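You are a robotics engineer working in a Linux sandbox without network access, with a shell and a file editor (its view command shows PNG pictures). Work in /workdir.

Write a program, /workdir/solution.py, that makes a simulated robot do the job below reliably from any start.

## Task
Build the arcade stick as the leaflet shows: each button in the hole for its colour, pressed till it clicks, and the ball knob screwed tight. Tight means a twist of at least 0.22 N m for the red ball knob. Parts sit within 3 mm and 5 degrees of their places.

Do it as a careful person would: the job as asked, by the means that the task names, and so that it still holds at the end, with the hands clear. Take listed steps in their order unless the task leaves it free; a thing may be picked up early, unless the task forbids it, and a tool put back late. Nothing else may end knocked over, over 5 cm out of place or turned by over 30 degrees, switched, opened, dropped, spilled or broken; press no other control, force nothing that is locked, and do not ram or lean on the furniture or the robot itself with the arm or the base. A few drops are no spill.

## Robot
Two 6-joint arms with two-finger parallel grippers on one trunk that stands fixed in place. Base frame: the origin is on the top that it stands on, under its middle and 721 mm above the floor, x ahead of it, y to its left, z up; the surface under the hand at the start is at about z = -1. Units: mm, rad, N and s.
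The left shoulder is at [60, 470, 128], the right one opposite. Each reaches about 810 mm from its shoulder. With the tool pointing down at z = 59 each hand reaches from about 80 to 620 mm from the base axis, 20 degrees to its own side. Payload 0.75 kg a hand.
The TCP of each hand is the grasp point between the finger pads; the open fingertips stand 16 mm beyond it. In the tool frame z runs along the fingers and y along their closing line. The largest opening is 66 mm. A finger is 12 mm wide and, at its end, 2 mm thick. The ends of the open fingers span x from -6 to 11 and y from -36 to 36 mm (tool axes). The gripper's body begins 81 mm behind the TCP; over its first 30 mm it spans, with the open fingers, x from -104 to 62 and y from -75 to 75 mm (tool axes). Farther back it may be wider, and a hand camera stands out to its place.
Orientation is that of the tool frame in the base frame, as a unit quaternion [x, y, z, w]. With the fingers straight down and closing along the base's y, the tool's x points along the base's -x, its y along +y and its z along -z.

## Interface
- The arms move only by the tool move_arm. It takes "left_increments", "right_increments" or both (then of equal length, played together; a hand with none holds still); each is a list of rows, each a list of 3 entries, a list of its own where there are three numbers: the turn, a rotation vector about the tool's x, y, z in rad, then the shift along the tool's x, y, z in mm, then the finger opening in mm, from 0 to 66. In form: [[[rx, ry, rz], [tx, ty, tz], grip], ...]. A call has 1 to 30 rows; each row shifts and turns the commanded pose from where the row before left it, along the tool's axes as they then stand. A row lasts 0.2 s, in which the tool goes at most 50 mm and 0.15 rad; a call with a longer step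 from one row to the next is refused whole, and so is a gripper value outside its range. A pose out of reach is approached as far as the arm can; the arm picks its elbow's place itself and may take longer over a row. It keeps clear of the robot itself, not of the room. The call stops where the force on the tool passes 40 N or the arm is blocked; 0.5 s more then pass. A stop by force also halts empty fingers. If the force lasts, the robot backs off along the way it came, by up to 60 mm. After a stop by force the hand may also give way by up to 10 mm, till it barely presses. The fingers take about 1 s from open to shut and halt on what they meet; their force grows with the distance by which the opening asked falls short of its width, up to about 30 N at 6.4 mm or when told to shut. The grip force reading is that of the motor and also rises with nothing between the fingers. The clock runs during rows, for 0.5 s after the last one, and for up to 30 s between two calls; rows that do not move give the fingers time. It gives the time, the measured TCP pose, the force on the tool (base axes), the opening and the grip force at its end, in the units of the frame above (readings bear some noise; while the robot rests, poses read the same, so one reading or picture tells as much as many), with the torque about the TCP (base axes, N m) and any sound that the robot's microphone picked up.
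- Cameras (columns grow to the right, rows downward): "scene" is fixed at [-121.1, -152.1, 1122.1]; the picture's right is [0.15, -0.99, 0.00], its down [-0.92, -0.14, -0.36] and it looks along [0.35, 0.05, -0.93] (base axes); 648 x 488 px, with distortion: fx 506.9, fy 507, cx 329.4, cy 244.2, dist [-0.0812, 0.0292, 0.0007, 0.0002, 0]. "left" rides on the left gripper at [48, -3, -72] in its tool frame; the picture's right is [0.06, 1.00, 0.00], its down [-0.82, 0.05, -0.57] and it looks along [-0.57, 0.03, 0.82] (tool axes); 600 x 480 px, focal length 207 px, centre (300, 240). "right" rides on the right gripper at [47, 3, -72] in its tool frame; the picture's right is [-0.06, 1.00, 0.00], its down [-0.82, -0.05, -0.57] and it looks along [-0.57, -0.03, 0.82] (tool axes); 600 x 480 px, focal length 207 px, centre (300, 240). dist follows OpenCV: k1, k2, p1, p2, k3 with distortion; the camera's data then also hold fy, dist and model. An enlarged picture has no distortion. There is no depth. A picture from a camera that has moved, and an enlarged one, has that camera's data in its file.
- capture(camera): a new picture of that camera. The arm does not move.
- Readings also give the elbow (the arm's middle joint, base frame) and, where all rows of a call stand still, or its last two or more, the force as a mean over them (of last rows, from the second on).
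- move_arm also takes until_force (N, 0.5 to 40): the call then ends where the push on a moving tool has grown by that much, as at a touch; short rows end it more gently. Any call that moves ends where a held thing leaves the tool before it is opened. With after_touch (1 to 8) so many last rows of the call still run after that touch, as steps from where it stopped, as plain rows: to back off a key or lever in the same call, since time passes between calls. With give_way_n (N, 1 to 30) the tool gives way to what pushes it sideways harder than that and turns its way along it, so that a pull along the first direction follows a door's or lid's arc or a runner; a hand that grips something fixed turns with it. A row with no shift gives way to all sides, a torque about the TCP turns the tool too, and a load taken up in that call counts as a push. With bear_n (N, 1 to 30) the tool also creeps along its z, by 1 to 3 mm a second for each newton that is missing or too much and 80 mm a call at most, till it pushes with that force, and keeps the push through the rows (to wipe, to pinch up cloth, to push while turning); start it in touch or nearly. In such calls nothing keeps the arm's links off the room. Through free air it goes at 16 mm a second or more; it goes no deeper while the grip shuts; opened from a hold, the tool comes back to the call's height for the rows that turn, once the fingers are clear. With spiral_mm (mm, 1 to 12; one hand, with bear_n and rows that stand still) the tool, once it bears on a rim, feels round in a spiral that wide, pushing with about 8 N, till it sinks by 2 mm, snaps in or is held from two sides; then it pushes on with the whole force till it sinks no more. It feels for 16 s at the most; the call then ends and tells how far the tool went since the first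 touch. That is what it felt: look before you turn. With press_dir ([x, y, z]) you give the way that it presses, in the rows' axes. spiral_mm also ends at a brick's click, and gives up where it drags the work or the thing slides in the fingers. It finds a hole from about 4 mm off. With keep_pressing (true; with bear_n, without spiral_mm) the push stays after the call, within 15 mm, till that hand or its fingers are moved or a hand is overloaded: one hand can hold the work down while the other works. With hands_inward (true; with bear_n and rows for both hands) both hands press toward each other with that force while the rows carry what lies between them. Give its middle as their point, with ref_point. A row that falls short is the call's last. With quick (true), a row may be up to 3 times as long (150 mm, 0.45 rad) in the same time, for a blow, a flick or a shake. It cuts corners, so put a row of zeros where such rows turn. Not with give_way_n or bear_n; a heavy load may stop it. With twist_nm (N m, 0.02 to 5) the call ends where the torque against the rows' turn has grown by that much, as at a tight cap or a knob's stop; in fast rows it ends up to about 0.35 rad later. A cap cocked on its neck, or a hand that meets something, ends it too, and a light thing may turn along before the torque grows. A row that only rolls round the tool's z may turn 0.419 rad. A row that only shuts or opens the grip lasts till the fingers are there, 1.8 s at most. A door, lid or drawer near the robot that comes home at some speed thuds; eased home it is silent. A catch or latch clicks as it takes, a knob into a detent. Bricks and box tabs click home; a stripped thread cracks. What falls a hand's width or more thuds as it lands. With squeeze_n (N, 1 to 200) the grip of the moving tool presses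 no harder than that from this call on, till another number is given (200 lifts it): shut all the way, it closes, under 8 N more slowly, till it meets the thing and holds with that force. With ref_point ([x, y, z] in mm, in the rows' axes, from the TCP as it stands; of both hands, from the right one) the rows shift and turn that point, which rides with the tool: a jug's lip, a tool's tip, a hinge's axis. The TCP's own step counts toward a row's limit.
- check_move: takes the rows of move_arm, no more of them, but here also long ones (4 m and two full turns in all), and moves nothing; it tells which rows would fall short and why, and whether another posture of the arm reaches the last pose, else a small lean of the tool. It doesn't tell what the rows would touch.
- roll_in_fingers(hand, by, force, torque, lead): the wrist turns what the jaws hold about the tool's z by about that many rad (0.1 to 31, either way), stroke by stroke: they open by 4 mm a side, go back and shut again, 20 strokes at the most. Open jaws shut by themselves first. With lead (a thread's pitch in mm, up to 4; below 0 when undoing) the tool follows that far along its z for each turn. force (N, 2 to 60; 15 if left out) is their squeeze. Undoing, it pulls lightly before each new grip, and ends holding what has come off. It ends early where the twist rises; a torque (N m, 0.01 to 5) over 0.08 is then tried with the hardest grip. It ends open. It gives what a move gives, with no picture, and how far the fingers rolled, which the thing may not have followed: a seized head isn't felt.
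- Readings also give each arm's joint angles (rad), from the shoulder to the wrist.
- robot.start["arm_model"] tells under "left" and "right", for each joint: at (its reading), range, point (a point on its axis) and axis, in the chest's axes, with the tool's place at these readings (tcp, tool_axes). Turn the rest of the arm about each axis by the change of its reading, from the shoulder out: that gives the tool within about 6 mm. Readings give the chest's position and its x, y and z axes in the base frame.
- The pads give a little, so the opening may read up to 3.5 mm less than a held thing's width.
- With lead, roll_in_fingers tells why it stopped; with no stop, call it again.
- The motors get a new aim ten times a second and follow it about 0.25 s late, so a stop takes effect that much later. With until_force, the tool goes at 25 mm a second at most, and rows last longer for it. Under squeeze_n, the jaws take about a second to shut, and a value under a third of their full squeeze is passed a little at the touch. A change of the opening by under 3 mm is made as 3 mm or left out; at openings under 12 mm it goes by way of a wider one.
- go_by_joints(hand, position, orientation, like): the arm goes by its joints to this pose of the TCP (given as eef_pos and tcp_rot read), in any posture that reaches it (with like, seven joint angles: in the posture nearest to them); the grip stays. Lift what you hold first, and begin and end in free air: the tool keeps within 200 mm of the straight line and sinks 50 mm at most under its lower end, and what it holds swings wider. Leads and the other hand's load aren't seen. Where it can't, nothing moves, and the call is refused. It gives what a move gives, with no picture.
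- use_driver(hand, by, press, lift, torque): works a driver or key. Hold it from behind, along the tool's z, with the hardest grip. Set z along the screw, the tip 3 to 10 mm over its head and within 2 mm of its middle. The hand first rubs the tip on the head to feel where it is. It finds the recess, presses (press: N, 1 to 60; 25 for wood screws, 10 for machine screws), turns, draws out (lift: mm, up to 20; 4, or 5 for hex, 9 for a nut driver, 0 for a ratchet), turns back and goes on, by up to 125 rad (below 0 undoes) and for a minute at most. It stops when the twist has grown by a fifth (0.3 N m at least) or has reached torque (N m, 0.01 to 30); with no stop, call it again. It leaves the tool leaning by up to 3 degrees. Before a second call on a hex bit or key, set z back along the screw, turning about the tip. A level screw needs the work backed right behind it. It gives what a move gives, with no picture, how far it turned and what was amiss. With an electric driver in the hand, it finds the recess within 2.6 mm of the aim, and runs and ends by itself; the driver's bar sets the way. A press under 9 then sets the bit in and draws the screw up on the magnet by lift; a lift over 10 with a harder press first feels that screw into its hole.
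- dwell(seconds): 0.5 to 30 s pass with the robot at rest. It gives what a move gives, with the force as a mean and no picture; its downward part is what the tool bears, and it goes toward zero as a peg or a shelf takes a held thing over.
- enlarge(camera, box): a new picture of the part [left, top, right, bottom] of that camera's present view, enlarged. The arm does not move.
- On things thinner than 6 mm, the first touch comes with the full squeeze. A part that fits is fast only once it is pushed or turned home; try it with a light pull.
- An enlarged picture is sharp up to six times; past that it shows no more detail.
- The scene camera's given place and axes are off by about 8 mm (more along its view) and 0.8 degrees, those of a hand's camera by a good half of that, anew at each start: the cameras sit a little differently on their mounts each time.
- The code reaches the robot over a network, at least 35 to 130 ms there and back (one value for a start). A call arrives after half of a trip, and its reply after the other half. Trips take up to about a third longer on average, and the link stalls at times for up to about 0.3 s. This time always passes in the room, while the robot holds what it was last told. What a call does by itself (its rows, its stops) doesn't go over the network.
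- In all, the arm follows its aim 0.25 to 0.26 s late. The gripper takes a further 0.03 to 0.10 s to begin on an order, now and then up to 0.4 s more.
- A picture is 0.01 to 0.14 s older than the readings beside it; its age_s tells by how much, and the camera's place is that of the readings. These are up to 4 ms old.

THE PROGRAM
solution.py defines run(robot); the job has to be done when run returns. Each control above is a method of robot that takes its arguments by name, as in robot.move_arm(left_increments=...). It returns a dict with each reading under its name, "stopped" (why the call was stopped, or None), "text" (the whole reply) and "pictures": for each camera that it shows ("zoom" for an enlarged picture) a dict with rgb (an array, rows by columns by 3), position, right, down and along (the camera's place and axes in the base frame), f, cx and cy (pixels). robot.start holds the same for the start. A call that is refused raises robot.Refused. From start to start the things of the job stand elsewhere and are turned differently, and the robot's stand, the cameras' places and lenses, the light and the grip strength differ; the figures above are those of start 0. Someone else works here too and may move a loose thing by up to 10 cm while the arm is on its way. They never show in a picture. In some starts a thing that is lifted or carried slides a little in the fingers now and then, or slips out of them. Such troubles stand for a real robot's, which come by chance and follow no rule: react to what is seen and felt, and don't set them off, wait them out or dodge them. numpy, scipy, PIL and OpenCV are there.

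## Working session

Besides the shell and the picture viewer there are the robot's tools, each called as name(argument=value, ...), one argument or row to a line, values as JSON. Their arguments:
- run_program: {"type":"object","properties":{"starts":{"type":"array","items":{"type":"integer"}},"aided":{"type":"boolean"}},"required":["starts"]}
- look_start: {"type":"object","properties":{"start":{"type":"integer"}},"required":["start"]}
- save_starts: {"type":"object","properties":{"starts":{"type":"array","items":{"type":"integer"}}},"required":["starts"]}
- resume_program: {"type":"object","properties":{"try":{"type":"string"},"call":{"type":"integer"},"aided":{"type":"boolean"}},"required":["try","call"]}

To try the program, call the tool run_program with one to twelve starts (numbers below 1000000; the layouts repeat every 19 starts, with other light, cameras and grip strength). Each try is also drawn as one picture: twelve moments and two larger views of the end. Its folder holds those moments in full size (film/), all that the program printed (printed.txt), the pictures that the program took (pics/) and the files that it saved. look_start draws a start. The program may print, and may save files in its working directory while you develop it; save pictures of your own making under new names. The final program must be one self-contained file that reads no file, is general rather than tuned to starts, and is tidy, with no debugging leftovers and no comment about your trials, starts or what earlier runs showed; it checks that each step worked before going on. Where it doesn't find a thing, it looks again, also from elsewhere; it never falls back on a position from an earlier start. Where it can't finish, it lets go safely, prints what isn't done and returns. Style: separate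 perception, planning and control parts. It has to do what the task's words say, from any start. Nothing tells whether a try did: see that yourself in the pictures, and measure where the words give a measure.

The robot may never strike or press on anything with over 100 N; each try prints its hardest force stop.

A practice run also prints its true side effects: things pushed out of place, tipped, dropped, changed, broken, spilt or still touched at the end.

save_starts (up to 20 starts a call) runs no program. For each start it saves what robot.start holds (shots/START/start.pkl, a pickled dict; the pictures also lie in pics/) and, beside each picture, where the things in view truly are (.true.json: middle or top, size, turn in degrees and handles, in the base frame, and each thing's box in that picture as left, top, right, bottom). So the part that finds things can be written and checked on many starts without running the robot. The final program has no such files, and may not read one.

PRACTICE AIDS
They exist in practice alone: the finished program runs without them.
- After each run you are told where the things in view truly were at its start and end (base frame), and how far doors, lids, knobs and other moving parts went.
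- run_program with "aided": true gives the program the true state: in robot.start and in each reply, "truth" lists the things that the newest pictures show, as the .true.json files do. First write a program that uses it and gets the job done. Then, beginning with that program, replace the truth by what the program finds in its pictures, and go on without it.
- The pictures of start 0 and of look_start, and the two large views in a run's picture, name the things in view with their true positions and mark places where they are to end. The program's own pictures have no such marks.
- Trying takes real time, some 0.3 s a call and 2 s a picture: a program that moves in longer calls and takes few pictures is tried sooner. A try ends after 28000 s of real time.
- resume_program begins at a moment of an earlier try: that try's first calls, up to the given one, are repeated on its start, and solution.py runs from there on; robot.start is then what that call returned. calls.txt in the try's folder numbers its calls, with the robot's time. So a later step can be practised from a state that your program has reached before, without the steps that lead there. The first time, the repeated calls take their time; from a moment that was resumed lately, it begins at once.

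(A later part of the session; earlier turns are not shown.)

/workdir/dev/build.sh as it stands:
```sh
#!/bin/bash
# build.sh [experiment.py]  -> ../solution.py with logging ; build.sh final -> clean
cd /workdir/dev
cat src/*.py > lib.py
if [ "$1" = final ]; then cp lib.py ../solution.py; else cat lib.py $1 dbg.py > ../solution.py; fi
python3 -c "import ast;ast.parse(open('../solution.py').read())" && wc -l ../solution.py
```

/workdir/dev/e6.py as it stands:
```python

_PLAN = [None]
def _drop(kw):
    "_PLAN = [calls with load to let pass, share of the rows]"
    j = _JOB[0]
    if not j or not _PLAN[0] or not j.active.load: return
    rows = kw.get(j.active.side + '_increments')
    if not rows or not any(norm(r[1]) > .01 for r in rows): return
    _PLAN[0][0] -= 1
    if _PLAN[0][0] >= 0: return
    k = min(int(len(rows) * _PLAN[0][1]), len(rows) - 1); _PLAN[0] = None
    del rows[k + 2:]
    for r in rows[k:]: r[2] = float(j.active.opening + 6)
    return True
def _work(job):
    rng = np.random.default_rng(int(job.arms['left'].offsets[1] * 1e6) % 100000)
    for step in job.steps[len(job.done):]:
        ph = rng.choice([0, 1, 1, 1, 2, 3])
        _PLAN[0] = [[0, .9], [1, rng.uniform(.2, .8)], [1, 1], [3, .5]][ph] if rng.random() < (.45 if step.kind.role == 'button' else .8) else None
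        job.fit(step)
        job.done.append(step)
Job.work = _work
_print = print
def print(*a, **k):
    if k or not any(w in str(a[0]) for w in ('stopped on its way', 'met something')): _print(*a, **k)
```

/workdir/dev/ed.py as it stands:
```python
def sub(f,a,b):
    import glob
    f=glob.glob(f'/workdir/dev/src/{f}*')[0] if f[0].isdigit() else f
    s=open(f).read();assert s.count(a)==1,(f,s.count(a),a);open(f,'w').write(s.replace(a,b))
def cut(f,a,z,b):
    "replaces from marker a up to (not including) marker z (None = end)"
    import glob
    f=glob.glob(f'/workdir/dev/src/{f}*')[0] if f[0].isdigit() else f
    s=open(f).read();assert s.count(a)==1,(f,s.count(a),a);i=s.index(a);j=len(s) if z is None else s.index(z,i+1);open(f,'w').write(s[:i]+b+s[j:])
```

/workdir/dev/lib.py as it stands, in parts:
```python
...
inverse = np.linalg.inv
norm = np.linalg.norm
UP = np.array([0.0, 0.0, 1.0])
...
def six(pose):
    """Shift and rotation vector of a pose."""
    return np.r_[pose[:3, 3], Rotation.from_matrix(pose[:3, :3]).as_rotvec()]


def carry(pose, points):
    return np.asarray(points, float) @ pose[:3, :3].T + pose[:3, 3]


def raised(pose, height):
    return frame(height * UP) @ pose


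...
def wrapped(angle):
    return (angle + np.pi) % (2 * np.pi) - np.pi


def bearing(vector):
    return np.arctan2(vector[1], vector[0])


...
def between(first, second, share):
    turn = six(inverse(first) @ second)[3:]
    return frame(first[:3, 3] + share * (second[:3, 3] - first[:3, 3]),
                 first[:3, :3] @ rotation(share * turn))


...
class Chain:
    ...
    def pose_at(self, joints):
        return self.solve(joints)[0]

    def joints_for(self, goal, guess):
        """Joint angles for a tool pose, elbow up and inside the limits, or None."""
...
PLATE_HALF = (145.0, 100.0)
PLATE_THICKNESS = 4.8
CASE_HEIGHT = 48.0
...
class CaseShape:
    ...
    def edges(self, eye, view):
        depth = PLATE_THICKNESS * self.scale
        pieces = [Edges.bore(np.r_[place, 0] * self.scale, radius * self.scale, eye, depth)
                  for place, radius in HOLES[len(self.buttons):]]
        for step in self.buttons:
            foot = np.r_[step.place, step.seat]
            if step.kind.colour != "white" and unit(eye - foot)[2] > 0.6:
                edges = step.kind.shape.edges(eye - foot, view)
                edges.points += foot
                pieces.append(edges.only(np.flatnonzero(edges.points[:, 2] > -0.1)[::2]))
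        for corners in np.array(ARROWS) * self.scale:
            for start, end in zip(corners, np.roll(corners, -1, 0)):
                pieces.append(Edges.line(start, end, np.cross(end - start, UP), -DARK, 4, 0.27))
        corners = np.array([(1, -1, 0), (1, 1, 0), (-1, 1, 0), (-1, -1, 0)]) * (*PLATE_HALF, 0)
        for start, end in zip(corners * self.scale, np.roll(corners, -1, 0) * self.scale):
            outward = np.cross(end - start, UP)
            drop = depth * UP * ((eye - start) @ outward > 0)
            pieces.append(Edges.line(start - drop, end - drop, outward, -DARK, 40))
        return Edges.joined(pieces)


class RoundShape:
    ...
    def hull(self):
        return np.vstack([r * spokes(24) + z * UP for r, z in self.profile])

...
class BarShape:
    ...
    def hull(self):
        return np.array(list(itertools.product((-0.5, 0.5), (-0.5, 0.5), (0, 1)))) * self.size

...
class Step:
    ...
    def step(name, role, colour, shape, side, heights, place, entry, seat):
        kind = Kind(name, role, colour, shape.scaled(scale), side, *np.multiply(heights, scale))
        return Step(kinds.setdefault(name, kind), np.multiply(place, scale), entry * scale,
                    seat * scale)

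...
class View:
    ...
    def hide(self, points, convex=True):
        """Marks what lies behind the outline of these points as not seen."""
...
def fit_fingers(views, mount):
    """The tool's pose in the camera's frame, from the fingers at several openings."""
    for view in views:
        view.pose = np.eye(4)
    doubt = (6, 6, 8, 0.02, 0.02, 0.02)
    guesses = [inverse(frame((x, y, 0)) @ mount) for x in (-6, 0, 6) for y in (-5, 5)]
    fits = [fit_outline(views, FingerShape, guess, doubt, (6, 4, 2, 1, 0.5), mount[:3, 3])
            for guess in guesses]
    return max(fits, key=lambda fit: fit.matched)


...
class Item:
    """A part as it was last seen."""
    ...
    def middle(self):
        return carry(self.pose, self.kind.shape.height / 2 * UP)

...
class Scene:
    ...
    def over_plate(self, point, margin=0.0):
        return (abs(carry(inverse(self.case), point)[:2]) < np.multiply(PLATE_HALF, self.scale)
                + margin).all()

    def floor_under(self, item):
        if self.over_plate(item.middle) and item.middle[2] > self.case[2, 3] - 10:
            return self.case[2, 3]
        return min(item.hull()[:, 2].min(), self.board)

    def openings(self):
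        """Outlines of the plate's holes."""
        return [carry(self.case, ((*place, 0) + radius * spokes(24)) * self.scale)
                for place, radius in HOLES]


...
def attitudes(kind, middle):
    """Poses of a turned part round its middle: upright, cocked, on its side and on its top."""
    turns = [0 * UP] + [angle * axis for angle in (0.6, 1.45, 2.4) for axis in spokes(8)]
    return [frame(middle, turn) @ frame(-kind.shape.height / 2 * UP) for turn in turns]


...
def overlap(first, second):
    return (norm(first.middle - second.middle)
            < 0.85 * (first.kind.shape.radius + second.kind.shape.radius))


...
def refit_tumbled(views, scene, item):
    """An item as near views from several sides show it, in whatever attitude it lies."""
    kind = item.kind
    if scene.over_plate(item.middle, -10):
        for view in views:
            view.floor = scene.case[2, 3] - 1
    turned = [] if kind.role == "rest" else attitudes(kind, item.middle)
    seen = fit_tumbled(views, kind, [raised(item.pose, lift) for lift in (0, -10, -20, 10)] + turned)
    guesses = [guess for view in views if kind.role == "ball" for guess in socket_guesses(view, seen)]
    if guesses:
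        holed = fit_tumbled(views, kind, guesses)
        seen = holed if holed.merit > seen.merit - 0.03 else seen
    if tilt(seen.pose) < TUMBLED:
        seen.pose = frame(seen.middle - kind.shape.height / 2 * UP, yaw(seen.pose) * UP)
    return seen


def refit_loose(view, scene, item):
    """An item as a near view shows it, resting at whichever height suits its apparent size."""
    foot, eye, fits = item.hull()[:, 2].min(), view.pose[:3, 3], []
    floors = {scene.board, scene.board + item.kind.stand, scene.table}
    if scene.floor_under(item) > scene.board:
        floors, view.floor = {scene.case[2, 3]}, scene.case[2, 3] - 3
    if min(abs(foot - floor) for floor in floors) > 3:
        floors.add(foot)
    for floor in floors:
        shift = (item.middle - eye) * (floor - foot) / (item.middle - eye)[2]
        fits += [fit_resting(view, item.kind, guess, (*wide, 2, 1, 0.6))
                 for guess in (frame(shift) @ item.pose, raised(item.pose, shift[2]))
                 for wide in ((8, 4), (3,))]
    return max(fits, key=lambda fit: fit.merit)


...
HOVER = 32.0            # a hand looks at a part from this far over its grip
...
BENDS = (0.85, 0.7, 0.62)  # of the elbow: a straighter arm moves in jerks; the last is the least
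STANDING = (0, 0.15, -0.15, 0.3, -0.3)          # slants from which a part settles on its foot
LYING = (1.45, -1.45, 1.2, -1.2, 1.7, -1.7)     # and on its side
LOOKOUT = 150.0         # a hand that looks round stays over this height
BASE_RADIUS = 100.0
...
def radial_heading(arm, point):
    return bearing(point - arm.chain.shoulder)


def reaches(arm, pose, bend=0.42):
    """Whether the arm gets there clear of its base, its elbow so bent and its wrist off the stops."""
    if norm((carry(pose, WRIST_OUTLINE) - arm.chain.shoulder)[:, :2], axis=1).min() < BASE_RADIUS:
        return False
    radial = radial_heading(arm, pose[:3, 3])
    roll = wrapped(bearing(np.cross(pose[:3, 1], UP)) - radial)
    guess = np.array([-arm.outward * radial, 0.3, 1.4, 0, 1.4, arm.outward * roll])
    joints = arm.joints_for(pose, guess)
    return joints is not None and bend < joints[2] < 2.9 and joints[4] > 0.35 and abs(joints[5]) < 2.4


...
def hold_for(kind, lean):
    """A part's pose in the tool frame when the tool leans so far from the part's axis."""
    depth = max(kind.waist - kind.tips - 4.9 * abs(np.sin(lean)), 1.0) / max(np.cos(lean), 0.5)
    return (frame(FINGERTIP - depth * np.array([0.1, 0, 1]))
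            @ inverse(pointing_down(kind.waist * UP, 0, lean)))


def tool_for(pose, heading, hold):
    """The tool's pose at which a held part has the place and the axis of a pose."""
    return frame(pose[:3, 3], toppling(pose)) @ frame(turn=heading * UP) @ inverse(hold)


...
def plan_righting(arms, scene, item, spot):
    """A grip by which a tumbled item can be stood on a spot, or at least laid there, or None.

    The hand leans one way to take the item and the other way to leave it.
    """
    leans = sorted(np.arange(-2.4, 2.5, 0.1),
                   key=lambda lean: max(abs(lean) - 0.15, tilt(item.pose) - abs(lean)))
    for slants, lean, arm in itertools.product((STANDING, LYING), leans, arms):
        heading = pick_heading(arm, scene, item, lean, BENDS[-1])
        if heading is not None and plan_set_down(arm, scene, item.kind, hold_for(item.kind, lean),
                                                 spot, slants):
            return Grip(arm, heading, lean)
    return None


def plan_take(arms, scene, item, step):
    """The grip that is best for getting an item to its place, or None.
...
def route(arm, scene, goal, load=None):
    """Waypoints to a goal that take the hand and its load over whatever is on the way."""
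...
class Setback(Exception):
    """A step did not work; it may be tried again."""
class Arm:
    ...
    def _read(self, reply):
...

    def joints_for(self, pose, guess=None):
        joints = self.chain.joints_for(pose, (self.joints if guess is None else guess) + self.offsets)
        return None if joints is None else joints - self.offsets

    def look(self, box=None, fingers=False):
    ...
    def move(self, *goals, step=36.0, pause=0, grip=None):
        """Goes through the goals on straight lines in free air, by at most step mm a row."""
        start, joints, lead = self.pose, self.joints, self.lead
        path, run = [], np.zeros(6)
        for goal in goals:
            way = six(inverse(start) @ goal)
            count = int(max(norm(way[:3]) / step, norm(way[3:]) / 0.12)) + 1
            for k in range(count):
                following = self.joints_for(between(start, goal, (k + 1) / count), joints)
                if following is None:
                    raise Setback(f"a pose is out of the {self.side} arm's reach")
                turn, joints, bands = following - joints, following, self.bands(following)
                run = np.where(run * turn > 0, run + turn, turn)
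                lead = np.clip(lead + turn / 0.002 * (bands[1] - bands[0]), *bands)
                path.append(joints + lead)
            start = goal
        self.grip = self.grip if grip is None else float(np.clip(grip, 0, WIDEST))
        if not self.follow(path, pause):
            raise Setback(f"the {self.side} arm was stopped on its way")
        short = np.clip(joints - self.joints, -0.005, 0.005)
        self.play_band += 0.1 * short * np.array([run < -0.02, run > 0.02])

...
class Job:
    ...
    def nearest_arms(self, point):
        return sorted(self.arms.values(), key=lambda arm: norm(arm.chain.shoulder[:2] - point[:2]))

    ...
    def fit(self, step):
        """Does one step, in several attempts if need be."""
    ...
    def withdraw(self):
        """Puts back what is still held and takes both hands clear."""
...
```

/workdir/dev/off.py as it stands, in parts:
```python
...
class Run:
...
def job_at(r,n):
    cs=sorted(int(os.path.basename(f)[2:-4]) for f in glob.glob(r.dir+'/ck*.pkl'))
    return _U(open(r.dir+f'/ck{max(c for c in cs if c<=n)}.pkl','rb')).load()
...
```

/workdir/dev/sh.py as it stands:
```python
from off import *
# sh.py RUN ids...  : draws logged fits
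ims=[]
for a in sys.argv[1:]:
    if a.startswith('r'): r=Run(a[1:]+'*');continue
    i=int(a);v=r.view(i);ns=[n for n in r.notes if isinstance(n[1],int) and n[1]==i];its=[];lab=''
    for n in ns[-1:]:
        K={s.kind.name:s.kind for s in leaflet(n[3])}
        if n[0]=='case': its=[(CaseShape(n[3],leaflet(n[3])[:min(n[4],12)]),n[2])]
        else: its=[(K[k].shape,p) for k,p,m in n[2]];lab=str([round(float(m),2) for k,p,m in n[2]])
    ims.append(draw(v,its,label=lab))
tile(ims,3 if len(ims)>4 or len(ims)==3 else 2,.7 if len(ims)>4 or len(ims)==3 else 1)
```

run_program(
  starts=[2,3,4,6,7,9],
  aided=true,
)

```text
start 2: the program ran to its end; ended at 970 s after 446 calls; force stops 0; side effects: none; picture: runs/030_start2/film.png
truly, at the start (base frame, mm): arcade stick case middle [262.0, -1.0, 38.0], turned -53.0 degrees; wrist rest middle [289.0, 299.0, 9.0], turned -79.0 degrees; dust washer middle [228.0, 240.0, 10.0], turned -79.0 degrees; shaft sleeve middle [219.0, 290.0, 16.0], turned -79.0 degrees; small white button middle [141.0, 248.0, 18.0], turned -79.0 degrees; small black button middle [125.0, 337.0, 18.0], turned -79.0 degrees; small black button middle [149.0, 204.0, 18.0], turned -79.0 degrees; small white button middle [133.0, 292.0, 18.0], turned -79.0 degrees; large red button middle [309.0, -365.0, 18.0], turned -80.0 degrees; large yellow button middle [214.0, -262.0, 18.0], turned -80.0 degrees; large blue button middle [371.0, -293.0, 18.0], turned -80.0 degrees; large green button middle [236.0, -378.0, 18.0], turned -80.0 degrees; large blue button middle [287.0, -249.0, 18.0], turned -80.0 degrees; large green button middle [360.0, -235.0, 18.0], turned -80.0 degrees; large red button middle [225.0, -320.0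, 18.0], turned -80.0 degrees; large yellow button middle [298.0, -307.0, 18.0], turned -80.0 degrees
truly, at the end (base frame, mm): arcade stick case middle [262.0, -1.0, 38.0], turned -53.0 degrees; wrist rest middle [289.0, 299.0, 9.0], turned -79.0 degrees; dust washer middle [228.0, 240.0, 10.0], turned -79.0 degrees; shaft sleeve middle [219.0, 290.0, 16.0], turned -79.0 degrees; small white button middle [-25.0, 65.0, 7.0], turned 118.0 degrees; small black button middle [356.0, -9.0, 36.0], turned -90.0 degrees; small black button middle [333.0, 20.0, 36.0], turned -68.0 degrees; small white button middle [311.0, 50.0, 36.0], turned -92.0 degrees; large red button middle [309.0, -365.0, 18.0], turned -80.0 degrees; large yellow button middle [214.0, -262.0, 18.0], turned -80.0 degrees; large blue button middle [371.0, -293.0, 18.0], turned -80.0 degrees; large green button middle [236.0, -378.0, 18.0], turned -80.0 degrees; large blue button middle [287.0, -249.0, 18.0], turned -80.0 degrees; large green button middle [360.0, -235.0, 18.0], turned -80.0 degrees; large red button middle [225.0, -320.0, 18.0], turned -80.0 degrees; large yellow button middle [298.0, -307.0, 18.0], turned -80.0 degrees
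small white button: it is not where it was seen
small white button: it was not found
small white button: it was not found
small white button: it was not found
small white button: it was not found
small white button: it was not found
small white button: it was not found
small white button: it was not found
small white button: it was not found
small white button: it was not found
small white button: it was not found
Stopped: gave up on the small white button.
Not done: small white button, large red button, large yellow button, large blue button, large green button, large blue button, large green button, large red button, large yellow button, wrist rest, dust washer, shaft sleeve, ball knob
calls 447 sim 970.1 real 1265 cpu 422

start 3: the program ran to its end; ended at 1041 s after 802 calls; force stops 0; side effects: none; picture: runs/030_start3/film.png
truly, at the start (base frame, mm): arcade stick case middle [285.0, -60.0, 43.0], turned -82.0 degrees; wrist rest middle [327.0, 250.0, 12.0], turned -86.0 degrees; dust washer middle [256.0, 195.0, 13.0], turned -86.0 degrees; shaft sleeve middle [252.0, 249.0, 19.0], turned -86.0 degrees; small white button middle [164.0, 214.0, 21.0], turned -86.0 degrees; small black button middle [157.0, 310.0, 21.0], turned -86.0 degrees; small black button middle [167.0, 166.0, 21.0], turned -86.0 degrees; small white button middle [161.0, 262.0, 21.0], turned -86.0 degrees; large red button middle [358.0, -408.0, 21.0], turned -79.0 degrees; large yellow button middle [255.0, -301.0, 21.0], turned -79.0 degrees; large blue button middle [426.0, -332.0, 21.0], turned -79.0 degrees; large green button middle [278.0, -423.0, 21.0], turned -79.0 degrees; large blue button middle [334.0, -286.0, 21.0], turned -79.0 degrees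; large green button middle [414.0, -271.0, 21.0], turned -79.0 degrees; large red button middle [266.0, -362.0, 21.0], turned -79.0 degrees; large yellow button middle [346.0, -347.0, 21.0], turned -79.0 degrees
truly, at the end (base frame, mm): arcade stick case middle [285.0, -60.0, 43.0], turned -82.0 degrees; wrist rest middle [327.0, 250.0, 12.0], turned -86.0 degrees; dust washer middle [256.0, 195.0, 13.0], turned -86.0 degrees; shaft sleeve middle [252.0, 249.0, 19.0], turned -86.0 degrees; small white button middle [357.0, -38.0, 41.0], turned -72.0 degrees; small black button middle [367.0, -118.0, 41.0], turned -50.0 degrees; small black button middle [362.0, -78.0, 41.0], turned -97.0 degrees; small white button middle [372.0, -157.0, 41.0], turned -76.0 degrees; large red button middle [296.0, -40.0, 41.0], turned -126.0 degrees; large yellow button middle [314.0, -80.0, 41.0], turned -159.0 degrees; large blue button middle [253.0, -46.0, 41.0], turned -144.0 degrees; large green button middle [270.0, -86.0, 41.0], turned 16.0 degrees; large blue button middle [319.0, -122.0, 41.0], turned -48.0 degrees; large green button middle [319.0, -164.0, 41.0], turned -48.0 degrees; large red button middle [276.0, -128.0, 41.0], turned 49.0 degrees; large yellow button middle [282.0, -238.0, 12.0], turned -171.0 degrees
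large green button: it is not in its place
large yellow button: it is not in its place
large yellow button: a pose is out of the right arm's reach
large yellow button: a pose is out of the right arm's reach
large yellow button: a pose is out of the right arm's reach
large yellow button: a pose is out of the right arm's reach
large yellow button: a pose is out of the right arm's reach
large yellow button: a pose is out of the right arm's reach
large yellow button: a pose is out of the right arm's reach
large yellow button: a pose is out of the right arm's reach
Stopped: gave up on the large yellow button.
Not done: large yellow button, wrist rest, dust washer, shaft sleeve, ball knob
calls 803 sim 1041.1 real 1175 cpu 115

start 4: the program ran to its end; ended at 1198 s after 826 calls; force stops 0; side effects: none; picture: runs/030_start4/film.png
truly, at the start (base frame, mm): arcade stick case middle [342.0, -26.0, 40.0], turned -76.0 degrees; wrist rest middle [393.0, 309.0, 8.0], turned -82.0 degrees; dust washer middle [321.0, 247.0, 9.0], turned -82.0 degrees; shaft sleeve middle [314.0, 304.0, 15.0], turned -82.0 degrees; small white button middle [224.0, 261.0, 17.0], turned -82.0 degrees; small black button middle [211.0, 362.0, 17.0], turned -82.0 degrees; small black button middle [230.0, 211.0, 17.0], turned -82.0 degrees; small white button middle [217.0, 311.0, 17.0], turned -82.0 degrees; large red button middle [380.0, -391.0, 16.0], turned -81.0 degrees; large yellow button middle [291.0, -282.0, 16.0], turned -81.0 degrees; large blue button middle [441.0, -320.0, 16.0], turned -81.0 degrees; large green button middle [310.0, -402.0, 16.0], turned -81.0 degrees; large blue button middle [361.0, -271.0, 16.0], turned -81.0 degrees; large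 green button middle [431.0, -259.0, 16.0], turned -81.0 degrees; large red button middle [300.0, -342.0, 16.0], turned -81.0 degrees; large yellow button middle [370.0, -331.0, 16.0], turned -81.0 degrees
truly, at the end (base frame, mm): arcade stick case middle [342.0, -26.0, 40.0], turned -76.0 degrees; wrist rest middle [393.0, 309.0, 8.0], turned -82.0 degrees; dust washer middle [321.0, 247.0, 9.0], turned -82.0 degrees; shaft sleeve middle [314.0, 304.0, 15.0], turned -82.0 degrees; small white button middle [415.0, 4.0, 38.0], turned -104.0 degrees; small black button middle [434.0, -78.0, 38.0], turned -83.0 degrees; small black button middle [424.0, -37.0, 38.0], turned -24.0 degrees; small white button middle [444.0, -119.0, 38.0], turned -68.0 degrees; large red button middle [352.0, -5.0, 38.0], turned -119.0 degrees; large yellow button middle [374.0, -45.0, 38.0], turned -16.0 degrees; large blue button middle [307.0, -15.0, 38.0], turned -16.0 degrees; large green button middle [389.0, -132.0, 38.0], turned 170.0 degrees; large blue button middle [385.0, -88.0, 38.0], turned -85.0 degrees; large green button middle [430.0, -246.0, 16.0], turned -164.0 degrees; large red button middle [361.0, -306.0, 16.0], turned -122.0 degrees; large yellow button middle [405.0, -354.0, 16.0], turned -89.0 degrees
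large green button: a pose is out of the right arm's reach
large green button: a pose is out of the right arm's reach
large green button: a pose is out of the right arm's reach
large green button: a pose is out of the right arm's reach
large green button: a pose is out of the right arm's reach
large green button: a pose is out of the right arm's reach
large green button: a pose is out of the right arm's reach
large blue button: it is not in its place
large green button: a pose is out of the right arm's reach
large green button: a pose is out of the right arm's reach
large green button: a pose is out of the right arm's reach
large green button: a pose is out of the right arm's reach
large green button: a pose is out of the right arm's reach
large green button: a pose is out of the right arm's reach
large green button: a pose is out of the right arm's reach
large green button: a pose is out of the right arm's reach
large green button: a pose is out of the right arm's reach
large green button: a pose is out of the right arm's reach
Stopped: gave up on the large green button.
Not done: large green button, large red button, large yellow button, wrist rest, dust washer, shaft sleeve, ball knob
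calls 827 sim 1198.5 real 1308 cpu 142

start 6: the program ran to its end; ended at 460 s after 284 calls; force stops 0; side effects: none; picture: runs/030_start6/film.png
truly, at the start (base frame, mm): arcade stick case middle [261.0, 31.0, 36.0], turned -114.0 degrees; wrist rest middle [396.0, 338.0, 6.0], turned -98.0 degrees; dust washer middle [318.0, 301.0, 7.0], turned -98.0 degrees; shaft sleeve middle [326.0, 353.0, 13.0], turned -98.0 degrees; small white button middle [237.0, 338.0, 15.0], turned -98.0 degrees; small black button middle [250.0, 429.0, 15.0], turned -98.0 degrees; small black button middle [230.0, 293.0, 15.0], turned -98.0 degrees; small white button middle [244.0, 384.0, 15.0], turned -98.0 degrees; large red button middle [172.0, -293.0, 15.0], turned -100.0 degrees; large yellow button middle [121.0, -166.0, 15.0], turned -100.0 degrees; large blue button middle [254.0, -249.0, 15.0], turned -100.0 degrees; large green button middle [100.0, -280.0, 15.0], turned -100.0 degrees; large blue button middle [193.0, -179.0, 15.0], turned -100.0 degrees; large green button middle [265.0, -192.0, 15.0], turned -100.0 degrees; large red button middle [111.0, -223.0, 15.0], turned -100.0 degrees; large yellow button middle [183.0, -236.0, 15.0], turned -100.0 degrees
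truly, at the end (base frame, mm): arcade stick case middle [261.0, 31.0, 36.0], turned -114.0 degrees; wrist rest middle [396.0, 338.0, 6.0], turned -98.0 degrees; dust washer middle [318.0, 301.0, 7.0], turned -98.0 degrees; shaft sleeve middle [326.0, 353.0, 13.0], turned -98.0 degrees; small white button middle [331.0, 13.0, 34.0], turned -123.0 degrees; small black button middle [316.0, -22.0, 34.0], turned 26.0 degrees; small black button middle [319.0, 175.0, 8.0], turned -8.0 degrees; small white button middle [244.0, 384.0, 15.0], turned -98.0 degrees; large red button middle [172.0, -293.0, 15.0], turned -100.0 degrees; large yellow button middle [121.0, -166.0, 15.0], turned -100.0 degrees; large blue button middle [254.0, -249.0, 15.0], turned -100.0 degrees; large green button middle [100.0, -280.0, 15.0], turned -100.0 degrees; large blue button middle [193.0, -179.0, 15.0], turned -100.0 degrees; large green button middle [265.0, -192.0, 15.0], turned -100.0 degrees; large red button middle [111.0, -223.0, 15.0], turned -100.0 degrees; large yellow button middle [183.0, -236.0, 15.0], turned -100.0 degrees
small black button: it was not found
Stopped: gave up on the small black button.
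Not done: small black button, small white button, large red button, large yellow button, large blue button, large green button, large blue button, large green button, large red button, large yellow button, wrist rest, dust washer, shaft sleeve, ball knob
calls 285 sim 459.5 real 531 cpu 96

start 7: the program ran to its end; ended at 1052 s after 795 calls; force stops 0; side effects: none; picture: runs/030_start7/film.png
truly, at the start (base frame, mm): arcade stick case middle [298.0, 32.0, 42.0], turned -71.0 degrees; wrist rest middle [383.0, 313.0, 13.0], turned -85.0 degrees; dust washer middle [315.0, 259.0, 14.0], turned -85.0 degrees; shaft sleeve middle [311.0, 312.0, 20.0], turned -85.0 degrees; small white button middle [227.0, 276.0, 21.0], turned -85.0 degrees; small black button middle [219.0, 368.0, 21.0], turned -85.0 degrees; small black button middle [231.0, 230.0, 21.0], turned -85.0 degrees; small white button middle [223.0, 322.0, 21.0], turned -85.0 degrees; large red button middle [334.0, -351.0, 21.0], turned -85.0 degrees; large yellow button middle [249.0, -244.0, 21.0], turned -85.0 degrees; large blue button middle [405.0, -287.0, 21.0], turned -85.0 degrees; large green button middle [259.0, -358.0, 21.0], turned -85.0 degrees; large blue button middle [324.0, -237.0, 21.0], turned -85.0 degrees; large green button middle [400.0, -230.0, 21.0], turned -85.0 degrees; large red button middle [254.0, -301.0, 21.0], turned -85.0 degrees; large yellow button middle [329.0, -294.0, 21.0], turned -85.0 degrees
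truly, at the end (base frame, mm): arcade stick case middle [298.0, 32.0, 42.0], turned -71.0 degrees; wrist rest middle [383.0, 313.0, 13.0], turned -85.0 degrees; dust washer middle [315.0, 259.0, 14.0], turned -85.0 degrees; shaft sleeve middle [311.0, 312.0, 20.0], turned -85.0 degrees; small white button middle [362.0, 66.0, 41.0], turned -161.0 degrees; small black button middle [387.0, -7.0, 41.0], turned -11.0 degrees; small black button middle [374.0, 29.0, 41.0], turned -55.0 degrees; small white button middle [399.0, -43.0, 41.0], turned -83.0 degrees; large red button middle [302.0, -34.0, 41.0], turned -7.0 degrees; large yellow button middle [310.0, -168.0, 14.0], turned 41.0 degrees; large blue button middle [265.0, 39.0, 41.0], turned -111.0 degrees; large green button middle [289.0, 4.0, 41.0], turned -172.0 degrees; large blue button middle [342.0, -20.0, 41.0], turned -48.0 degrees; large green button middle [350.0, -60.0, 41.0], turned -47.0 degrees; large red button middle [305.0, 53.0, 41.0], turned -119.0 degrees; large yellow button middle [329.0, 18.0, 41.0], turned -46.0 degrees
small black button: it is not in its place
small black button: it is not where it was seen
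large yellow button: it is out of reach
large yellow button: it is out of reach
large yellow button: it is out of reach
large yellow button: it is out of reach
large yellow button: it is not where it was seen
large yellow button: it is out of reach
large yellow button: it is out of reach
large yellow button: it is out of reach
large yellow button: it is out of reach
large yellow button: it is out of reach
Stopped: gave up on the large yellow button.
Not done: large yellow button, wrist rest, dust washer, shaft sleeve, ball knob
calls 796 sim 1052.2 real 1185 cpu 121

start 9: the program ran to its end; ended at 815 s after 579 calls; force stops 0; side effects: none; picture: runs/030_start9/film.png
truly, at the start (base frame, mm): arcade stick case middle [293.0, 20.0, 41.0], turned -94.0 degrees; wrist rest middle [377.0, 325.0, 12.0], turned -84.0 degrees; dust washer middle [309.0, 269.0, 12.0], turned -84.0 degrees; shaft sleeve middle [304.0, 323.0, 18.0], turned -84.0 degrees; small white button middle [219.0, 285.0, 20.0], turned -84.0 degrees; small black button middle [210.0, 378.0, 20.0], turned -84.0 degrees; small black button middle [224.0, 239.0, 20.0], turned -84.0 degrees; small white button middle [215.0, 332.0, 20.0], turned -84.0 degrees; large red button middle [310.0, -342.0, 20.0], turned -87.0 degrees; large yellow button middle [222.0, -219.0, 20.0], turned -87.0 degrees; large blue button middle [386.0, -273.0, 20.0], turned -87.0 degrees; large green button middle [230.0, -347.0, 20.0], turned -87.0 degrees; large blue button middle [302.0, -214.0, 20.0], turned -87.0 degrees; large green button middle [382.0, -209.0, 20.0], turned -87.0 degrees; large red button middle [226.0, -283.0, 20.0], turned -87.0 degrees; large yellow button middle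 [306.0, -278.0, 20.0], turned -87.0 degrees
truly, at the end (base frame, mm): arcade stick case middle [293.0, 20.0, 41.0], turned -94.0 degrees; wrist rest middle [377.0, 325.0, 12.0], turned -84.0 degrees; dust washer middle [309.0, 269.0, 12.0], turned -84.0 degrees; shaft sleeve middle [304.0, 323.0, 18.0], turned -84.0 degrees; small white button middle [366.0, 27.0, 40.0], turned -40.0 degrees; small black button middle [361.0, -50.0, 40.0], turned -113.0 degrees; small black button middle [363.0, -12.0, 40.0], turned -130.0 degrees; small white button middle [358.0, -89.0, 40.0], turned 14.0 degrees; large red button middle [310.0, -342.0, 20.0], turned -87.0 degrees; large yellow button middle [317.0, -5.0, 40.0], turned -38.0 degrees; large blue button middle [286.0, -155.0, 12.0], turned 77.0 degrees; large green button middle [230.0, -347.0, 20.0], turned -87.0 degrees; large blue button middle [314.0, -45.0, 40.0], turned -76.0 degrees; large green button middle [306.0, -86.0, 40.0], turned -68.0 degrees; large red button middle [308.0, 37.0, 40.0], turned -141.0 degrees; large yellow button middle [306.0, -278.0, 20.0], turned -87.0 degrees
small white button: it is not where it was seen
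large blue button: it is out of reach
large blue button: it is not where it was seen
large blue button: it is out of reach
large blue button: it is out of reach
large blue button: it is not where it was seen
large blue button: it is not where it was seen
large blue button: it is out of reach
large blue button: it is out of reach
large blue button: it is not where it was seen
Stopped: gave up on the large blue button.
Not done: large blue button, large green button, large red button, large yellow button, wrist rest, dust washer, shaft sleeve, ball knob
calls 580 sim 815.2 real 899 cpu 100
```

```bash
cd /workdir/dev && for s in 2 3 4 6 7 9; do echo "--- $s: drops $(grep -c 'STOPPED TEST' ../runs/030_start$s/out.txt)"; done; W=170 ./lg 030_start3 0 9999 'STOPPED|inspected|set down|SETBACK' | head -30; W=170 ./lg 030_start3 730 775 | cut -c1-150 | tail -22
```

```text
--- 2: drops 2
--- 3: drops 6
--- 4: drops 5
--- 6: drops 1
--- 7: drops 4
--- 9: drops 3
117 set down [213.3,4.6,45.1] (-71.8,0.0)
171 set down [215.5,6.2,43.8] (-71.5,0.0)
225 set down [215.6,6,43.9] (-71.5,0.0)
229 STOPPED TEST DROP
230 SETBACK the left hand met something on its way down
232 set down [215.6,6,43.9] (-71.5,0.0)
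236 SETBACK the left hand met something on its way down
238 set down [215.6,6,43.9] (-71.5,0.0)
242 SETBACK the left hand met something on its way down
244 set down [215.6,6,43.9] (-71.5,0.0)
259 inspected [255,257,259] [('small white',216,5,46,1,'tilt0.28?'),('small white',218,14,44,0.83)] ('TRUE','small white button',[-9,-1,0],0.0)
306 STOPPED TEST DROP
307 SETBACK the right arm was stopped on its way
355 STOPPED TEST DROP
356 SETBACK the right arm was stopped on its way
502 STOPPED TEST DROP
503 SETBACK the right arm was stopped on its way
516 SETBACK it is not in its place
533 inspected [529,531,533] [('green',288,-167,42,0.51,'tilt0.07?'),('green',286,-162,38,0.79,'tilt0.65')] ('TRUE','large green button',[-11,-0,1],0.66)
544 set down [215.3,6.5,43.9] (101.9,0.0)
563 inspected [559,561,563] [('green',215,7,44,1,'tilt0.01?'),('green',214,6,44,0.86)] ('TRUE','large green button',[-10,-0,0],0.0)
611 inspected [607,609,611] [('red',266,-210,2,0.98,'tilt1.42?'),('red',269,-213,10,0.63,'tilt1.44')] ('TRUE','large red button',[-12,-1,1],1.43)
622 set down [216.1,6.1,43.9] (21.8,0.3)
623 STOPPED TEST DROP
624 SETBACK the right arm was stopped on its way
635 inspected [631,633,635] [('red',237,-69,86,0.89,'tilt3.00?'),('red',240,-68,43,0.7)] ('TRUE','large red button',[-12,-1,2],0.0)
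681 STOPPED TEST DROP
682 SETBACK the right arm was stopped on its way
695 SETBACK it is not in its place
714 inspected [710,712,714] [('yellow',296,-251,8,0.79,'tilt1.36?'),('yellow',297,-253,10,0.78,'tilt1.46')] ('TRUE','large yellow button',[-11,-1,1],1.45)
750 take right [296.7,-253,9.7] heading -77.5 lean -1.2
751 SETBACK a pose is out of the right arm's reach
753 open 66.0 65.9 0.1  
754 open 72.9 65.9 0.1  
755 move r [304,-234,183] err [-0.6,0.4,0.5] F [-4,-4,-3]  
756 parts 756 [('dust washer',261,195,5,1.0),('shaft sleeve',255,251,5,1.0),('ball knob',250,305,4,1.0),('yellow',297,-252,8,0.87,'tilt1.41?'),('wrist
757 move r [268,-225,150] err [-0.4,-0.3,-0.2] F [-3,-6,-2]  
759 move r [259,-269,150] err [-0.9,0.1,-0.1] F [3,4,2]  
761 move r [304,-262,150] err [0.4,-1.5,0.1] F [-5,-2,-2]  
762 inspected [758,760,762] [('yellow',297,-252,8,0.87,'tilt1.41?'),('yellow',297,-253,10,0.75,'tilt1.46')] ('TRUE','large yellow button',[-11,-1,0],1
762 take right [296.7,-252.7,9.7] heading -77.4 lean -1.2
763 SETBACK a pose is out of the right arm's reach
765 open 66.0 65.9 0.1  
766 open 72.9 65.9 0.0  
767 move r [304,-234,183] err [0,-0.5,-0.1] F [-4,-4,-3]  
768 parts 768 [('dust washer',261,195,5,1.0),('shaft sleeve',255,251,5,1.0),('ball knob',250,305,4,1.0),('wrist rest',333,247,-5,0.76),('yellow',296,-
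769 move r [268,-225,149] err [-0.5,0.4,-0.5] F [-2,-5,-3]  
771 move r [259,-270,150] err [-0.1,-0.4,-0.1] F [3,4,2]  
773 move r [304,-261,150] err [0.5,0,0] F [-5,-2,-3]  
774 inspected [770,772,774] [('yellow',296,-252,8,0.86,'tilt1.40?'),('yellow',297,-253,10,0.82,'tilt1.45')] ('TRUE','large yellow button',[-11,-1,0],1
774 take right [296.6,-252.8,9.6] heading -77.4 lean -1.2
775 SETBACK a pose is out of the right arm's reach
```

```bash
cd /workdir/dev && cat >> off.py <<'EOF'
def state(name,n):
    "job as it was at call n (loose items from notes)"
    r=Run(name);j=job_at(r,n);K={s.kind.name:s.kind for s in j.steps}
    for a in j.arms.values():
        a._read(next(c[2] for c in r.calls[n::-1] if a.side+'_joint angles' in c[2]))
    ck=max(c for c in (int(os.path.basename(f)[2:-4]) for f in glob.glob(r.dir+'/ck*.pkl')) if c<=n);last=None
    for t in r.notes:
        if isinstance(t[1],int) and ck<t[1]<=n:
            if t[0]=='parts': j.scene.loose=[Item(K[k],p,m) for k,p,m in t[2]]
            if t[0]=='loose':
                last=Item(K[t[2][0][0]],*t[2][0][1:]);j.scene.loose=[i for i in j.scene.loose if not overlap(i,last)]+[last]
    return r,j,last
EOF
cat > q1.py <<'EOF'
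from off import *
for name,n in(('030_start3',750),('030_start4',int(os.popen("./lg 030_start4 0 9999 'SETBACK a pose' | tail -1").read().split()[0]))):
    r,j,it=state(name,n);st=j.steps[len(j.done)]
    if it is None or it.kind is not st.kind: it=max((i for i in j.scene.loose if i.kind is st.kind),key=lambda i:i.merit)
    g=plan_take(j.nearest_arms(it.middle),j.scene,it,st);a=g.arm
    T=raised(tool_for(it.pose,g.heading,hold_for(it.kind,g.lean)),HOVER)
    print(name,n,g.heading,g.lean,a.joints,a.chain.limits.T)
    for p in route(a,j.scene,T):
        rad=radial_heading(a,p[:3,3]);roll=wrapped(bearing(np.cross(p[:3,1],UP))-rad)
        print(p[:3,3],reaches(a,p),a.joints_for(p,np.array([-a.outward*rad,.3,1.4,0,1.4,a.outward*roll])))
EOF
python3 q1.py; for s in 7 9 6; do echo "-- $s"; W=170 ./lg 030_start$s 0 9999 'STOPPED|inspected|SETBACK it' | tail -n 40 | awk '!s[$2 $3 $4 $5 $6]++' | tail -9; done
```

```text
030_start3 750 -1.3524525064725 -1.1999999999999988 [ 0.49 -0.12  2.02  0.38  1.3  -1.64] [[-3.05 -1.82  0.03 -3.05 -1.83 -3.05]
 [ 3.05  1.22  3.11  3.05  2.2   3.05]]
[ 291.31 -230.19   92.29] True [ 0.91  0.11  1.92 -0.19  1.32  2.32]
[ 291.31 -230.19   57.32] True [ 0.91  0.16  1.98 -0.2   1.21  2.34]
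030_start4 823 -1.4128659299833406 -0.7999999999999985 [ 0.34  0.22  1.57  0.32  1.32 -1.56] [[-3.05 -1.82  0.03 -3.05 -1.83 -3.05]
 [ 3.05  1.22  3.11  3.05  2.2   3.05]]
[ 434.01 -233.94   89.79] True [ 0.75  0.74  1.05 -0.44  1.92  2.17]
[ 434.01 -233.94   57.12] True [ 0.75  0.77  1.1  -0.43  1.84  2.2 ]
-- 7
695 inspected [691,693,695] [('yellow',314,-165,-10,0.83,'tilt0.34?'),('yellow',314,-173,28,0.95,'tilt3.13')] ('TRUE','large yellow button',[-4,5,2],3.14)
706 inspected [702,704,706] [('yellow',309,-163,-19,0.87,'tilt0.48?'),('yellow',313,-175,-5,0.4,'tilt0.18')] ('TRUE','large yellow button',[-4,5,3],3.14)
724 inspected [720,722,724] [('yellow',312,-176,-35,0.91,'tilt0.28?'),('yellow',314,-173,-16,0.32)] ('TRUE','large yellow button',[-4,5,15],3.14)
736 inspected [732,734,736] [('yellow',314,-175,-12,0.86,'tilt0.11?'),('yellow',314,-173,28,0.72,'tilt3.13')] ('TRUE','large yellow button',[-4,5,2],3.14)
747 inspected [743,745,747] [('yellow',308,-161,-21,0.89,'tilt0.54?'),('yellow',311,-168,-15,0.37,'tilt0.23')] ('TRUE','large yellow button',[-3,4,14],3.14)
759 inspected [755,757,759] [('yellow',315,-166,32,0.79,'tilt2.80?'),('yellow',314,-173,28,0.66,'tilt3.12')] ('TRUE','large yellow button',[-4,5,2],3.14)
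770 inspected [766,768,770] [('yellow',310,-164,-15,0.89,'tilt0.44?'),('yellow',314,-173,29,0.73,'tilt3.12')] ('TRUE','large yellow button',[-4,5,1],3.14)
781 inspected [777,779,781] [('yellow',309,-165,-16,0.85,'tilt0.39?'),('yellow',314,-173,29,0.72,'tilt3.13')] ('TRUE','large yellow button',[-4,5,1],3.14)
792 inspected [788,790,792] [('yellow',309,-164,-18,0.89,'tilt0.44?'),('yellow',314,-173,29,0.66,'tilt3.11')] ('TRUE','large yellow button',[-4,5,1],3.14)
-- 9
459 inspected [455,457,459] [('blue',283,-144,-22,0.78,'tilt0.60?'),('blue',292,-146,-16,0.35,'tilt0.44')] ('TRUE','large blue button',[-5,-2,13],3.14)
477 inspected [473,475,477] [('blue',290,-160,12,0.7,'tilt2.92?'),('blue',290,-156,27,0.86,'tilt3.14')] ('TRUE','large blue button',[-4,1,1],3.14)
488 inspected [484,486,488] [('blue',282,-144,-21,0.72,'tilt0.66?'),('blue',286,-154,24,0.36,'tilt2.89')] ('TRUE','large blue button',[-4,0,4],3.14)
500 inspected [496,498,500] [('blue',291,-148,29,0.85,'tilt2.81?'),('blue',290,-156,27,0.91,'tilt3.14')] ('TRUE','large blue button',[-4,1,1],3.14)
511 inspected [507,509,511] [('blue',282,-145,-21,0.75,'tilt0.62?'),('blue',287,-152,-18,0.38,'tilt0.21')] ('TRUE','large blue button',[-3,-0,14],3.14)
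529 inspected [525,527,529] [('blue',290,-159,-33,0.64,'tilt0.17?'),('blue',296,-154,-17,0.4,'tilt0.27')] ('TRUE','large blue button',[-5,-0,13],3.14)
547 inspected [543,545,547] [('blue',291,-156,21,0.68,'tilt3.09?'),('blue',290,-156,27,0.74,'tilt3.12')] ('TRUE','large blue button',[-4,1,1],3.14)
558 inspected [554,556,558] [('blue',287,-153,11,0.77,'tilt3.02?'),('blue',290,-156,27,0.9,'tilt3.14')] ('TRUE','large blue button',[-4,1,1],3.14)
569 inspected [565,567,569] [('blue',283,-146,-18,0.78,'tilt0.55?'),('blue',288,-153,-6,0.49,'tilt0.19')] ('TRUE','large blue button',[-4,1,2],3.14)
-- 6
160 inspected [156,158,160] [('small black',254,169,3,0.52,'tilt1.56?'),('small black',253,172,-4,0.21,'tilt1.35')] ('TRUE','small black button',[80,-4,8],2.6)
170 inspected [166,168,170] [('small black',238,170,18,0.68,'tilt2.32?'),('small black',254,173,-3,0.17,'tilt1.40')] ('TRUE','small black button',[80,-3,9],2.6)
176 inspected [172,174,176] [('small black',302,172,18,0.59,'tilt2.34?'),('small black',305,169,36,0.21,'tilt2.21')] ('TRUE','small black button',[8,-5,-18],2.6)
182 inspected [178,180,182] [('small black',342,176,-8,0.57,'tilt0.39?'),('small black',338,168,-10,0.13,'tilt0.36')] ('TRUE','small black button',[-20,2,3],2.6)
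189 SETBACK it was not found
209 inspected [205,207,209] [('small black',383,111,-9,0.53,'tilt0.69?'),('small black',395,110,-5,0.1,'tilt0.71')] ('TRUE','small black button',[-68,59,1],2.6)
215 inspected [211,213,215] [('small black',244,173,-15,0.56,'tilt0.38?'),('small black',227,181,-9,0.18,'tilt1.05')] ('TRUE','small black button',[79,-2,9],2.6)
221 inspected [217,219,221] [('small black',337,178,19,0.64,'tilt2.75?'),('small black',339,182,23,0.14,'tilt2.48')] ('TRUE','small black button',[-20,2,-3],2.6)
227 inspected [223,225,227] [('small black',302,181,9,0.53,'tilt0.44?'),('small black',306,194,27,0.17,'tilt1.41')] ('TRUE','small black button',[20,-5,-21],2.6)
```

```bash
cd /workdir/dev && cat > e.py <<'EOF'
from ed import *
cut('30','''    radial = radial_heading(arm, pose[:3, 3])
    roll =''','''    return joints is not None and bend''','''    joints = arm.posture(pose)
''')
sub('40','''    def joints_for(self, pose, guess=None):
        joints = self.chain.joints_for(pose, (self.joints if guess is None else guess) + self.offsets)
        return None if joints is None else joints - self.offsets
''','''    def joints_for(self, pose, guess):
        joints = self.chain.joints_for(pose, guess + self.offsets)
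        return None if joints is None else joints - self.offsets

    def posture(self, pose):
        """The joint angles for a pose with the fingers more or less down, or None."""
        radial = radial_heading(self, pose[:3, 3])
        roll = wrapped(bearing(np.cross(pose[:3, 1], UP)) - radial)
        return self.joints_for(pose, (-self.outward * radial, 0.3, 1.4, 0, 1.4, self.outward * roll))

    def line(self, joints, goal, step):
        """Joint angles on a straight line to a goal; the wrist turns the way its stops allow."""
        last = self.posture(goal)
        if last is None:
            raise Setback(f"a pose is out of the {self.side} arm's reach")
        start = self.chain.pose_at(joints + self.offsets)
        way = six(inverse(start) @ goal)
        count = int(max(norm(way[:3]) / step, norm(way[3:]) / 0.12)) + 1
        for share in np.arange(1, count + 1) / count:
            swung = joints + share * (last - joints)
            pose = self.chain.pose_at(swung + self.offsets)
            pose[:3, 3] = between(start, goal, share)[:3, 3]
            straight = self.joints_for(pose, swung)
            yield swung if straight is None else straight
''')
cut('40','''        start, joints, lead = self.pose''','''        self.grip = self.grip if grip''','''        joints, lead, path, run = self.joints, self.lead, [], np.zeros(6)
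        for goal in goals:
            for following in self.line(joints, goal, step):
                turn, joints, bands = following - joints, following, self.bands(following)
                run = np.where(run * turn > 0, run + turn, turn)
                lead = np.clip(lead + turn / 0.002 * (bands[1] - bands[0]), *bands)
                path.append(joints + lead)
''')
sub('30','''STANDING = (0, 0.15, -0.15, 0.3, -0.3)          # slants from which a part settles on its foot
LYING = (1.45, -1.45, 1.2, -1.2, 1.7, -1.7)     # and on its side
''','''STANDING = (0, 0.15, -0.15, 0.3, -0.3)                    # slants at which a part settles upright
LYING = (1.45, -1.45, 1.2, -1.2, 1.7, -1.7, 1.95, -1.95)  # and on its side
''')
sub('30','np.arange(-2.4, 2.5, 0.1)','np.linspace(-2.7, 2.7, 55)')
sub('20','''    turned = [] if kind.role == "rest" else attitudes(kind, item.middle)
''','''    middle = np.maximum(item.middle, (-np.inf, -np.inf, scene.table + kind.shape.height / 2))
    turned = [] if kind.role == "rest" else attitudes(kind, middle)
''')
EOF
python3 e.py && ./build.sh && cat > q1.py <<'EOF'
from off import *
import time
for name,n in(('030_start7',695),('030_start9',500)):
    r,j,it=state(name,n);st=j.steps[len(j.done)];t=time.time()
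    g=plan_take(j.nearest_arms(it.middle),j.scene,it,st)
    print(name,n,carry(inverse(j.scene.case),it.middle)/j.scene.scale,g and (g.arm.side,g.heading,g.lean),time.time()-t)
EOF
python3 q1.py; python3 sh.py r030_start7 691 693 695 r030_start6 172 174 176; grep -h "STEP 12" ../runs/029_start{0,1,5,8,13,15}/out.txt
```

```text
2165 ../solution.py
030_start7 695 [200.97 -56.39 -32.77] ('right', np.float64(1.3866706881502266), np.float64(-2.4000000000000004)) 2.691192388534546
030_start9 500 [180.56   4.41 -32.23] ('right', np.float64(-0.8058399338685636), np.float64(-2.4000000000000004)) 2.5953238010406494
[ 501  579.0] === STEP 12 wrist rest ck 501
[ 522  598.9] === STEP 12 wrist rest ck 522
[ 539  648.2] === STEP 12 wrist rest ck 539
[ 537  639.5] === STEP 12 wrist rest ck 537
[ 502  590.4] === STEP 12 wrist rest ck 502
[ 493  570.0] === STEP 12 wrist rest ck 493
```

View /workdir/dev/t.png

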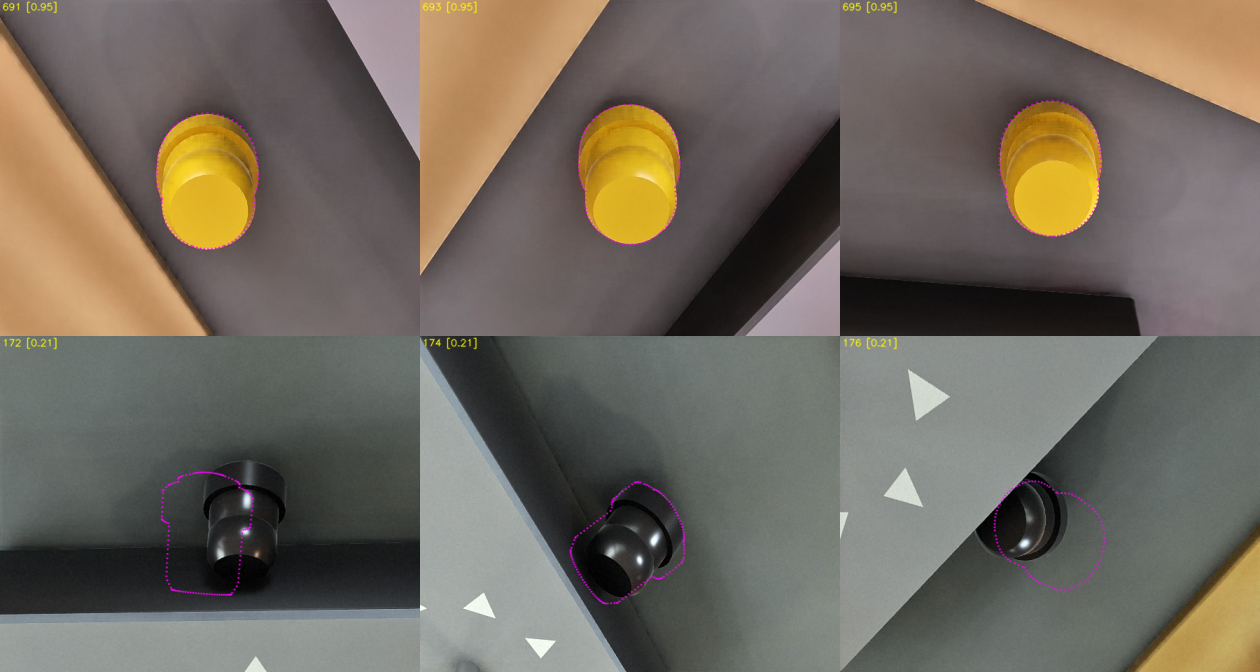

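```bash
cd /workdir/dev && python3 - <<'EOF'
from ed import *
sub('20','''    if scene.over_plate(item.middle, -10):
        for view in views:
            view.floor = scene.case[2, 3] - 1
''','''    for view in views:
        scene.mask_plate(view, item)
''')
sub('20','''    if scene.floor_under(item) > scene.board:
        floors, view.floor = {scene.case[2, 3]}, scene.case[2, 3] - 3
''','''    if scene.floor_under(item) > scene.board:
        floors = {scene.case[2, 3]}
''')
sub('20','''    foot, eye, fits = item.hull()''','''    scene.mask_plate(view, item)
    foot, eye, fits = item.hull()''')
sub('20','''    def openings(self):''','''    def mask_plate(self, view, item):
        """Marks in a view what the plate hides of an item that lies in a hole or beside the case."""
        if self.over_plate(item.middle, -10):
            view.floor = self.case[2, 3] - 3
        elif item.middle[2] < self.case[2, 3] - 10:
            view.hide(carry(self.case, PLATE_CORNERS * self.scale))

    def openings(self):''')
sub('10','''PLATE_THICKNESS = 4.8''','''PLATE_CORNERS = np.array([(1, -1, 0), (1, 1, 0), (-1, 1, 0), (-1, -1, 0)]) * (*PLATE_HALF, 0)
PLATE_THICKNESS = 4.8''')
sub('10','''        corners = np.array([(1, -1, 0), (1, 1, 0), (-1, 1, 0), (-1, -1, 0)]) * (*PLATE_HALF, 0)
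        for start, end in zip(corners * self.scale, np.roll(corners, -1, 0) * self.scale):
''','''        corners = PLATE_CORNERS * self.scale
        for start, end in zip(corners, np.roll(corners, -1, 0)):
''')
sub('e6.py',"(.45 if step.kind.role == 'button' else .8)","(.12 if step.kind.role == 'button' else 1)")
sub('e6.py',"        job.fit(step)\n","""        try: job.fit(step)
        except Setback as e:
            print('FAILED', e); job.withdraw()
            if step not in job.scene.fitted: job.scene.fitted.append(step)
""")
sub('e6.py',"    if k or not any(","    if not k and a[0] in _SAID: return\n    _SAID.add(a[0])\n    if k or not any(")
sub('e6.py',"_print = print","_print = print; _SAID = set()")
EOF
./build.sh e6.py
```

```text
2203 ../solution.py
```

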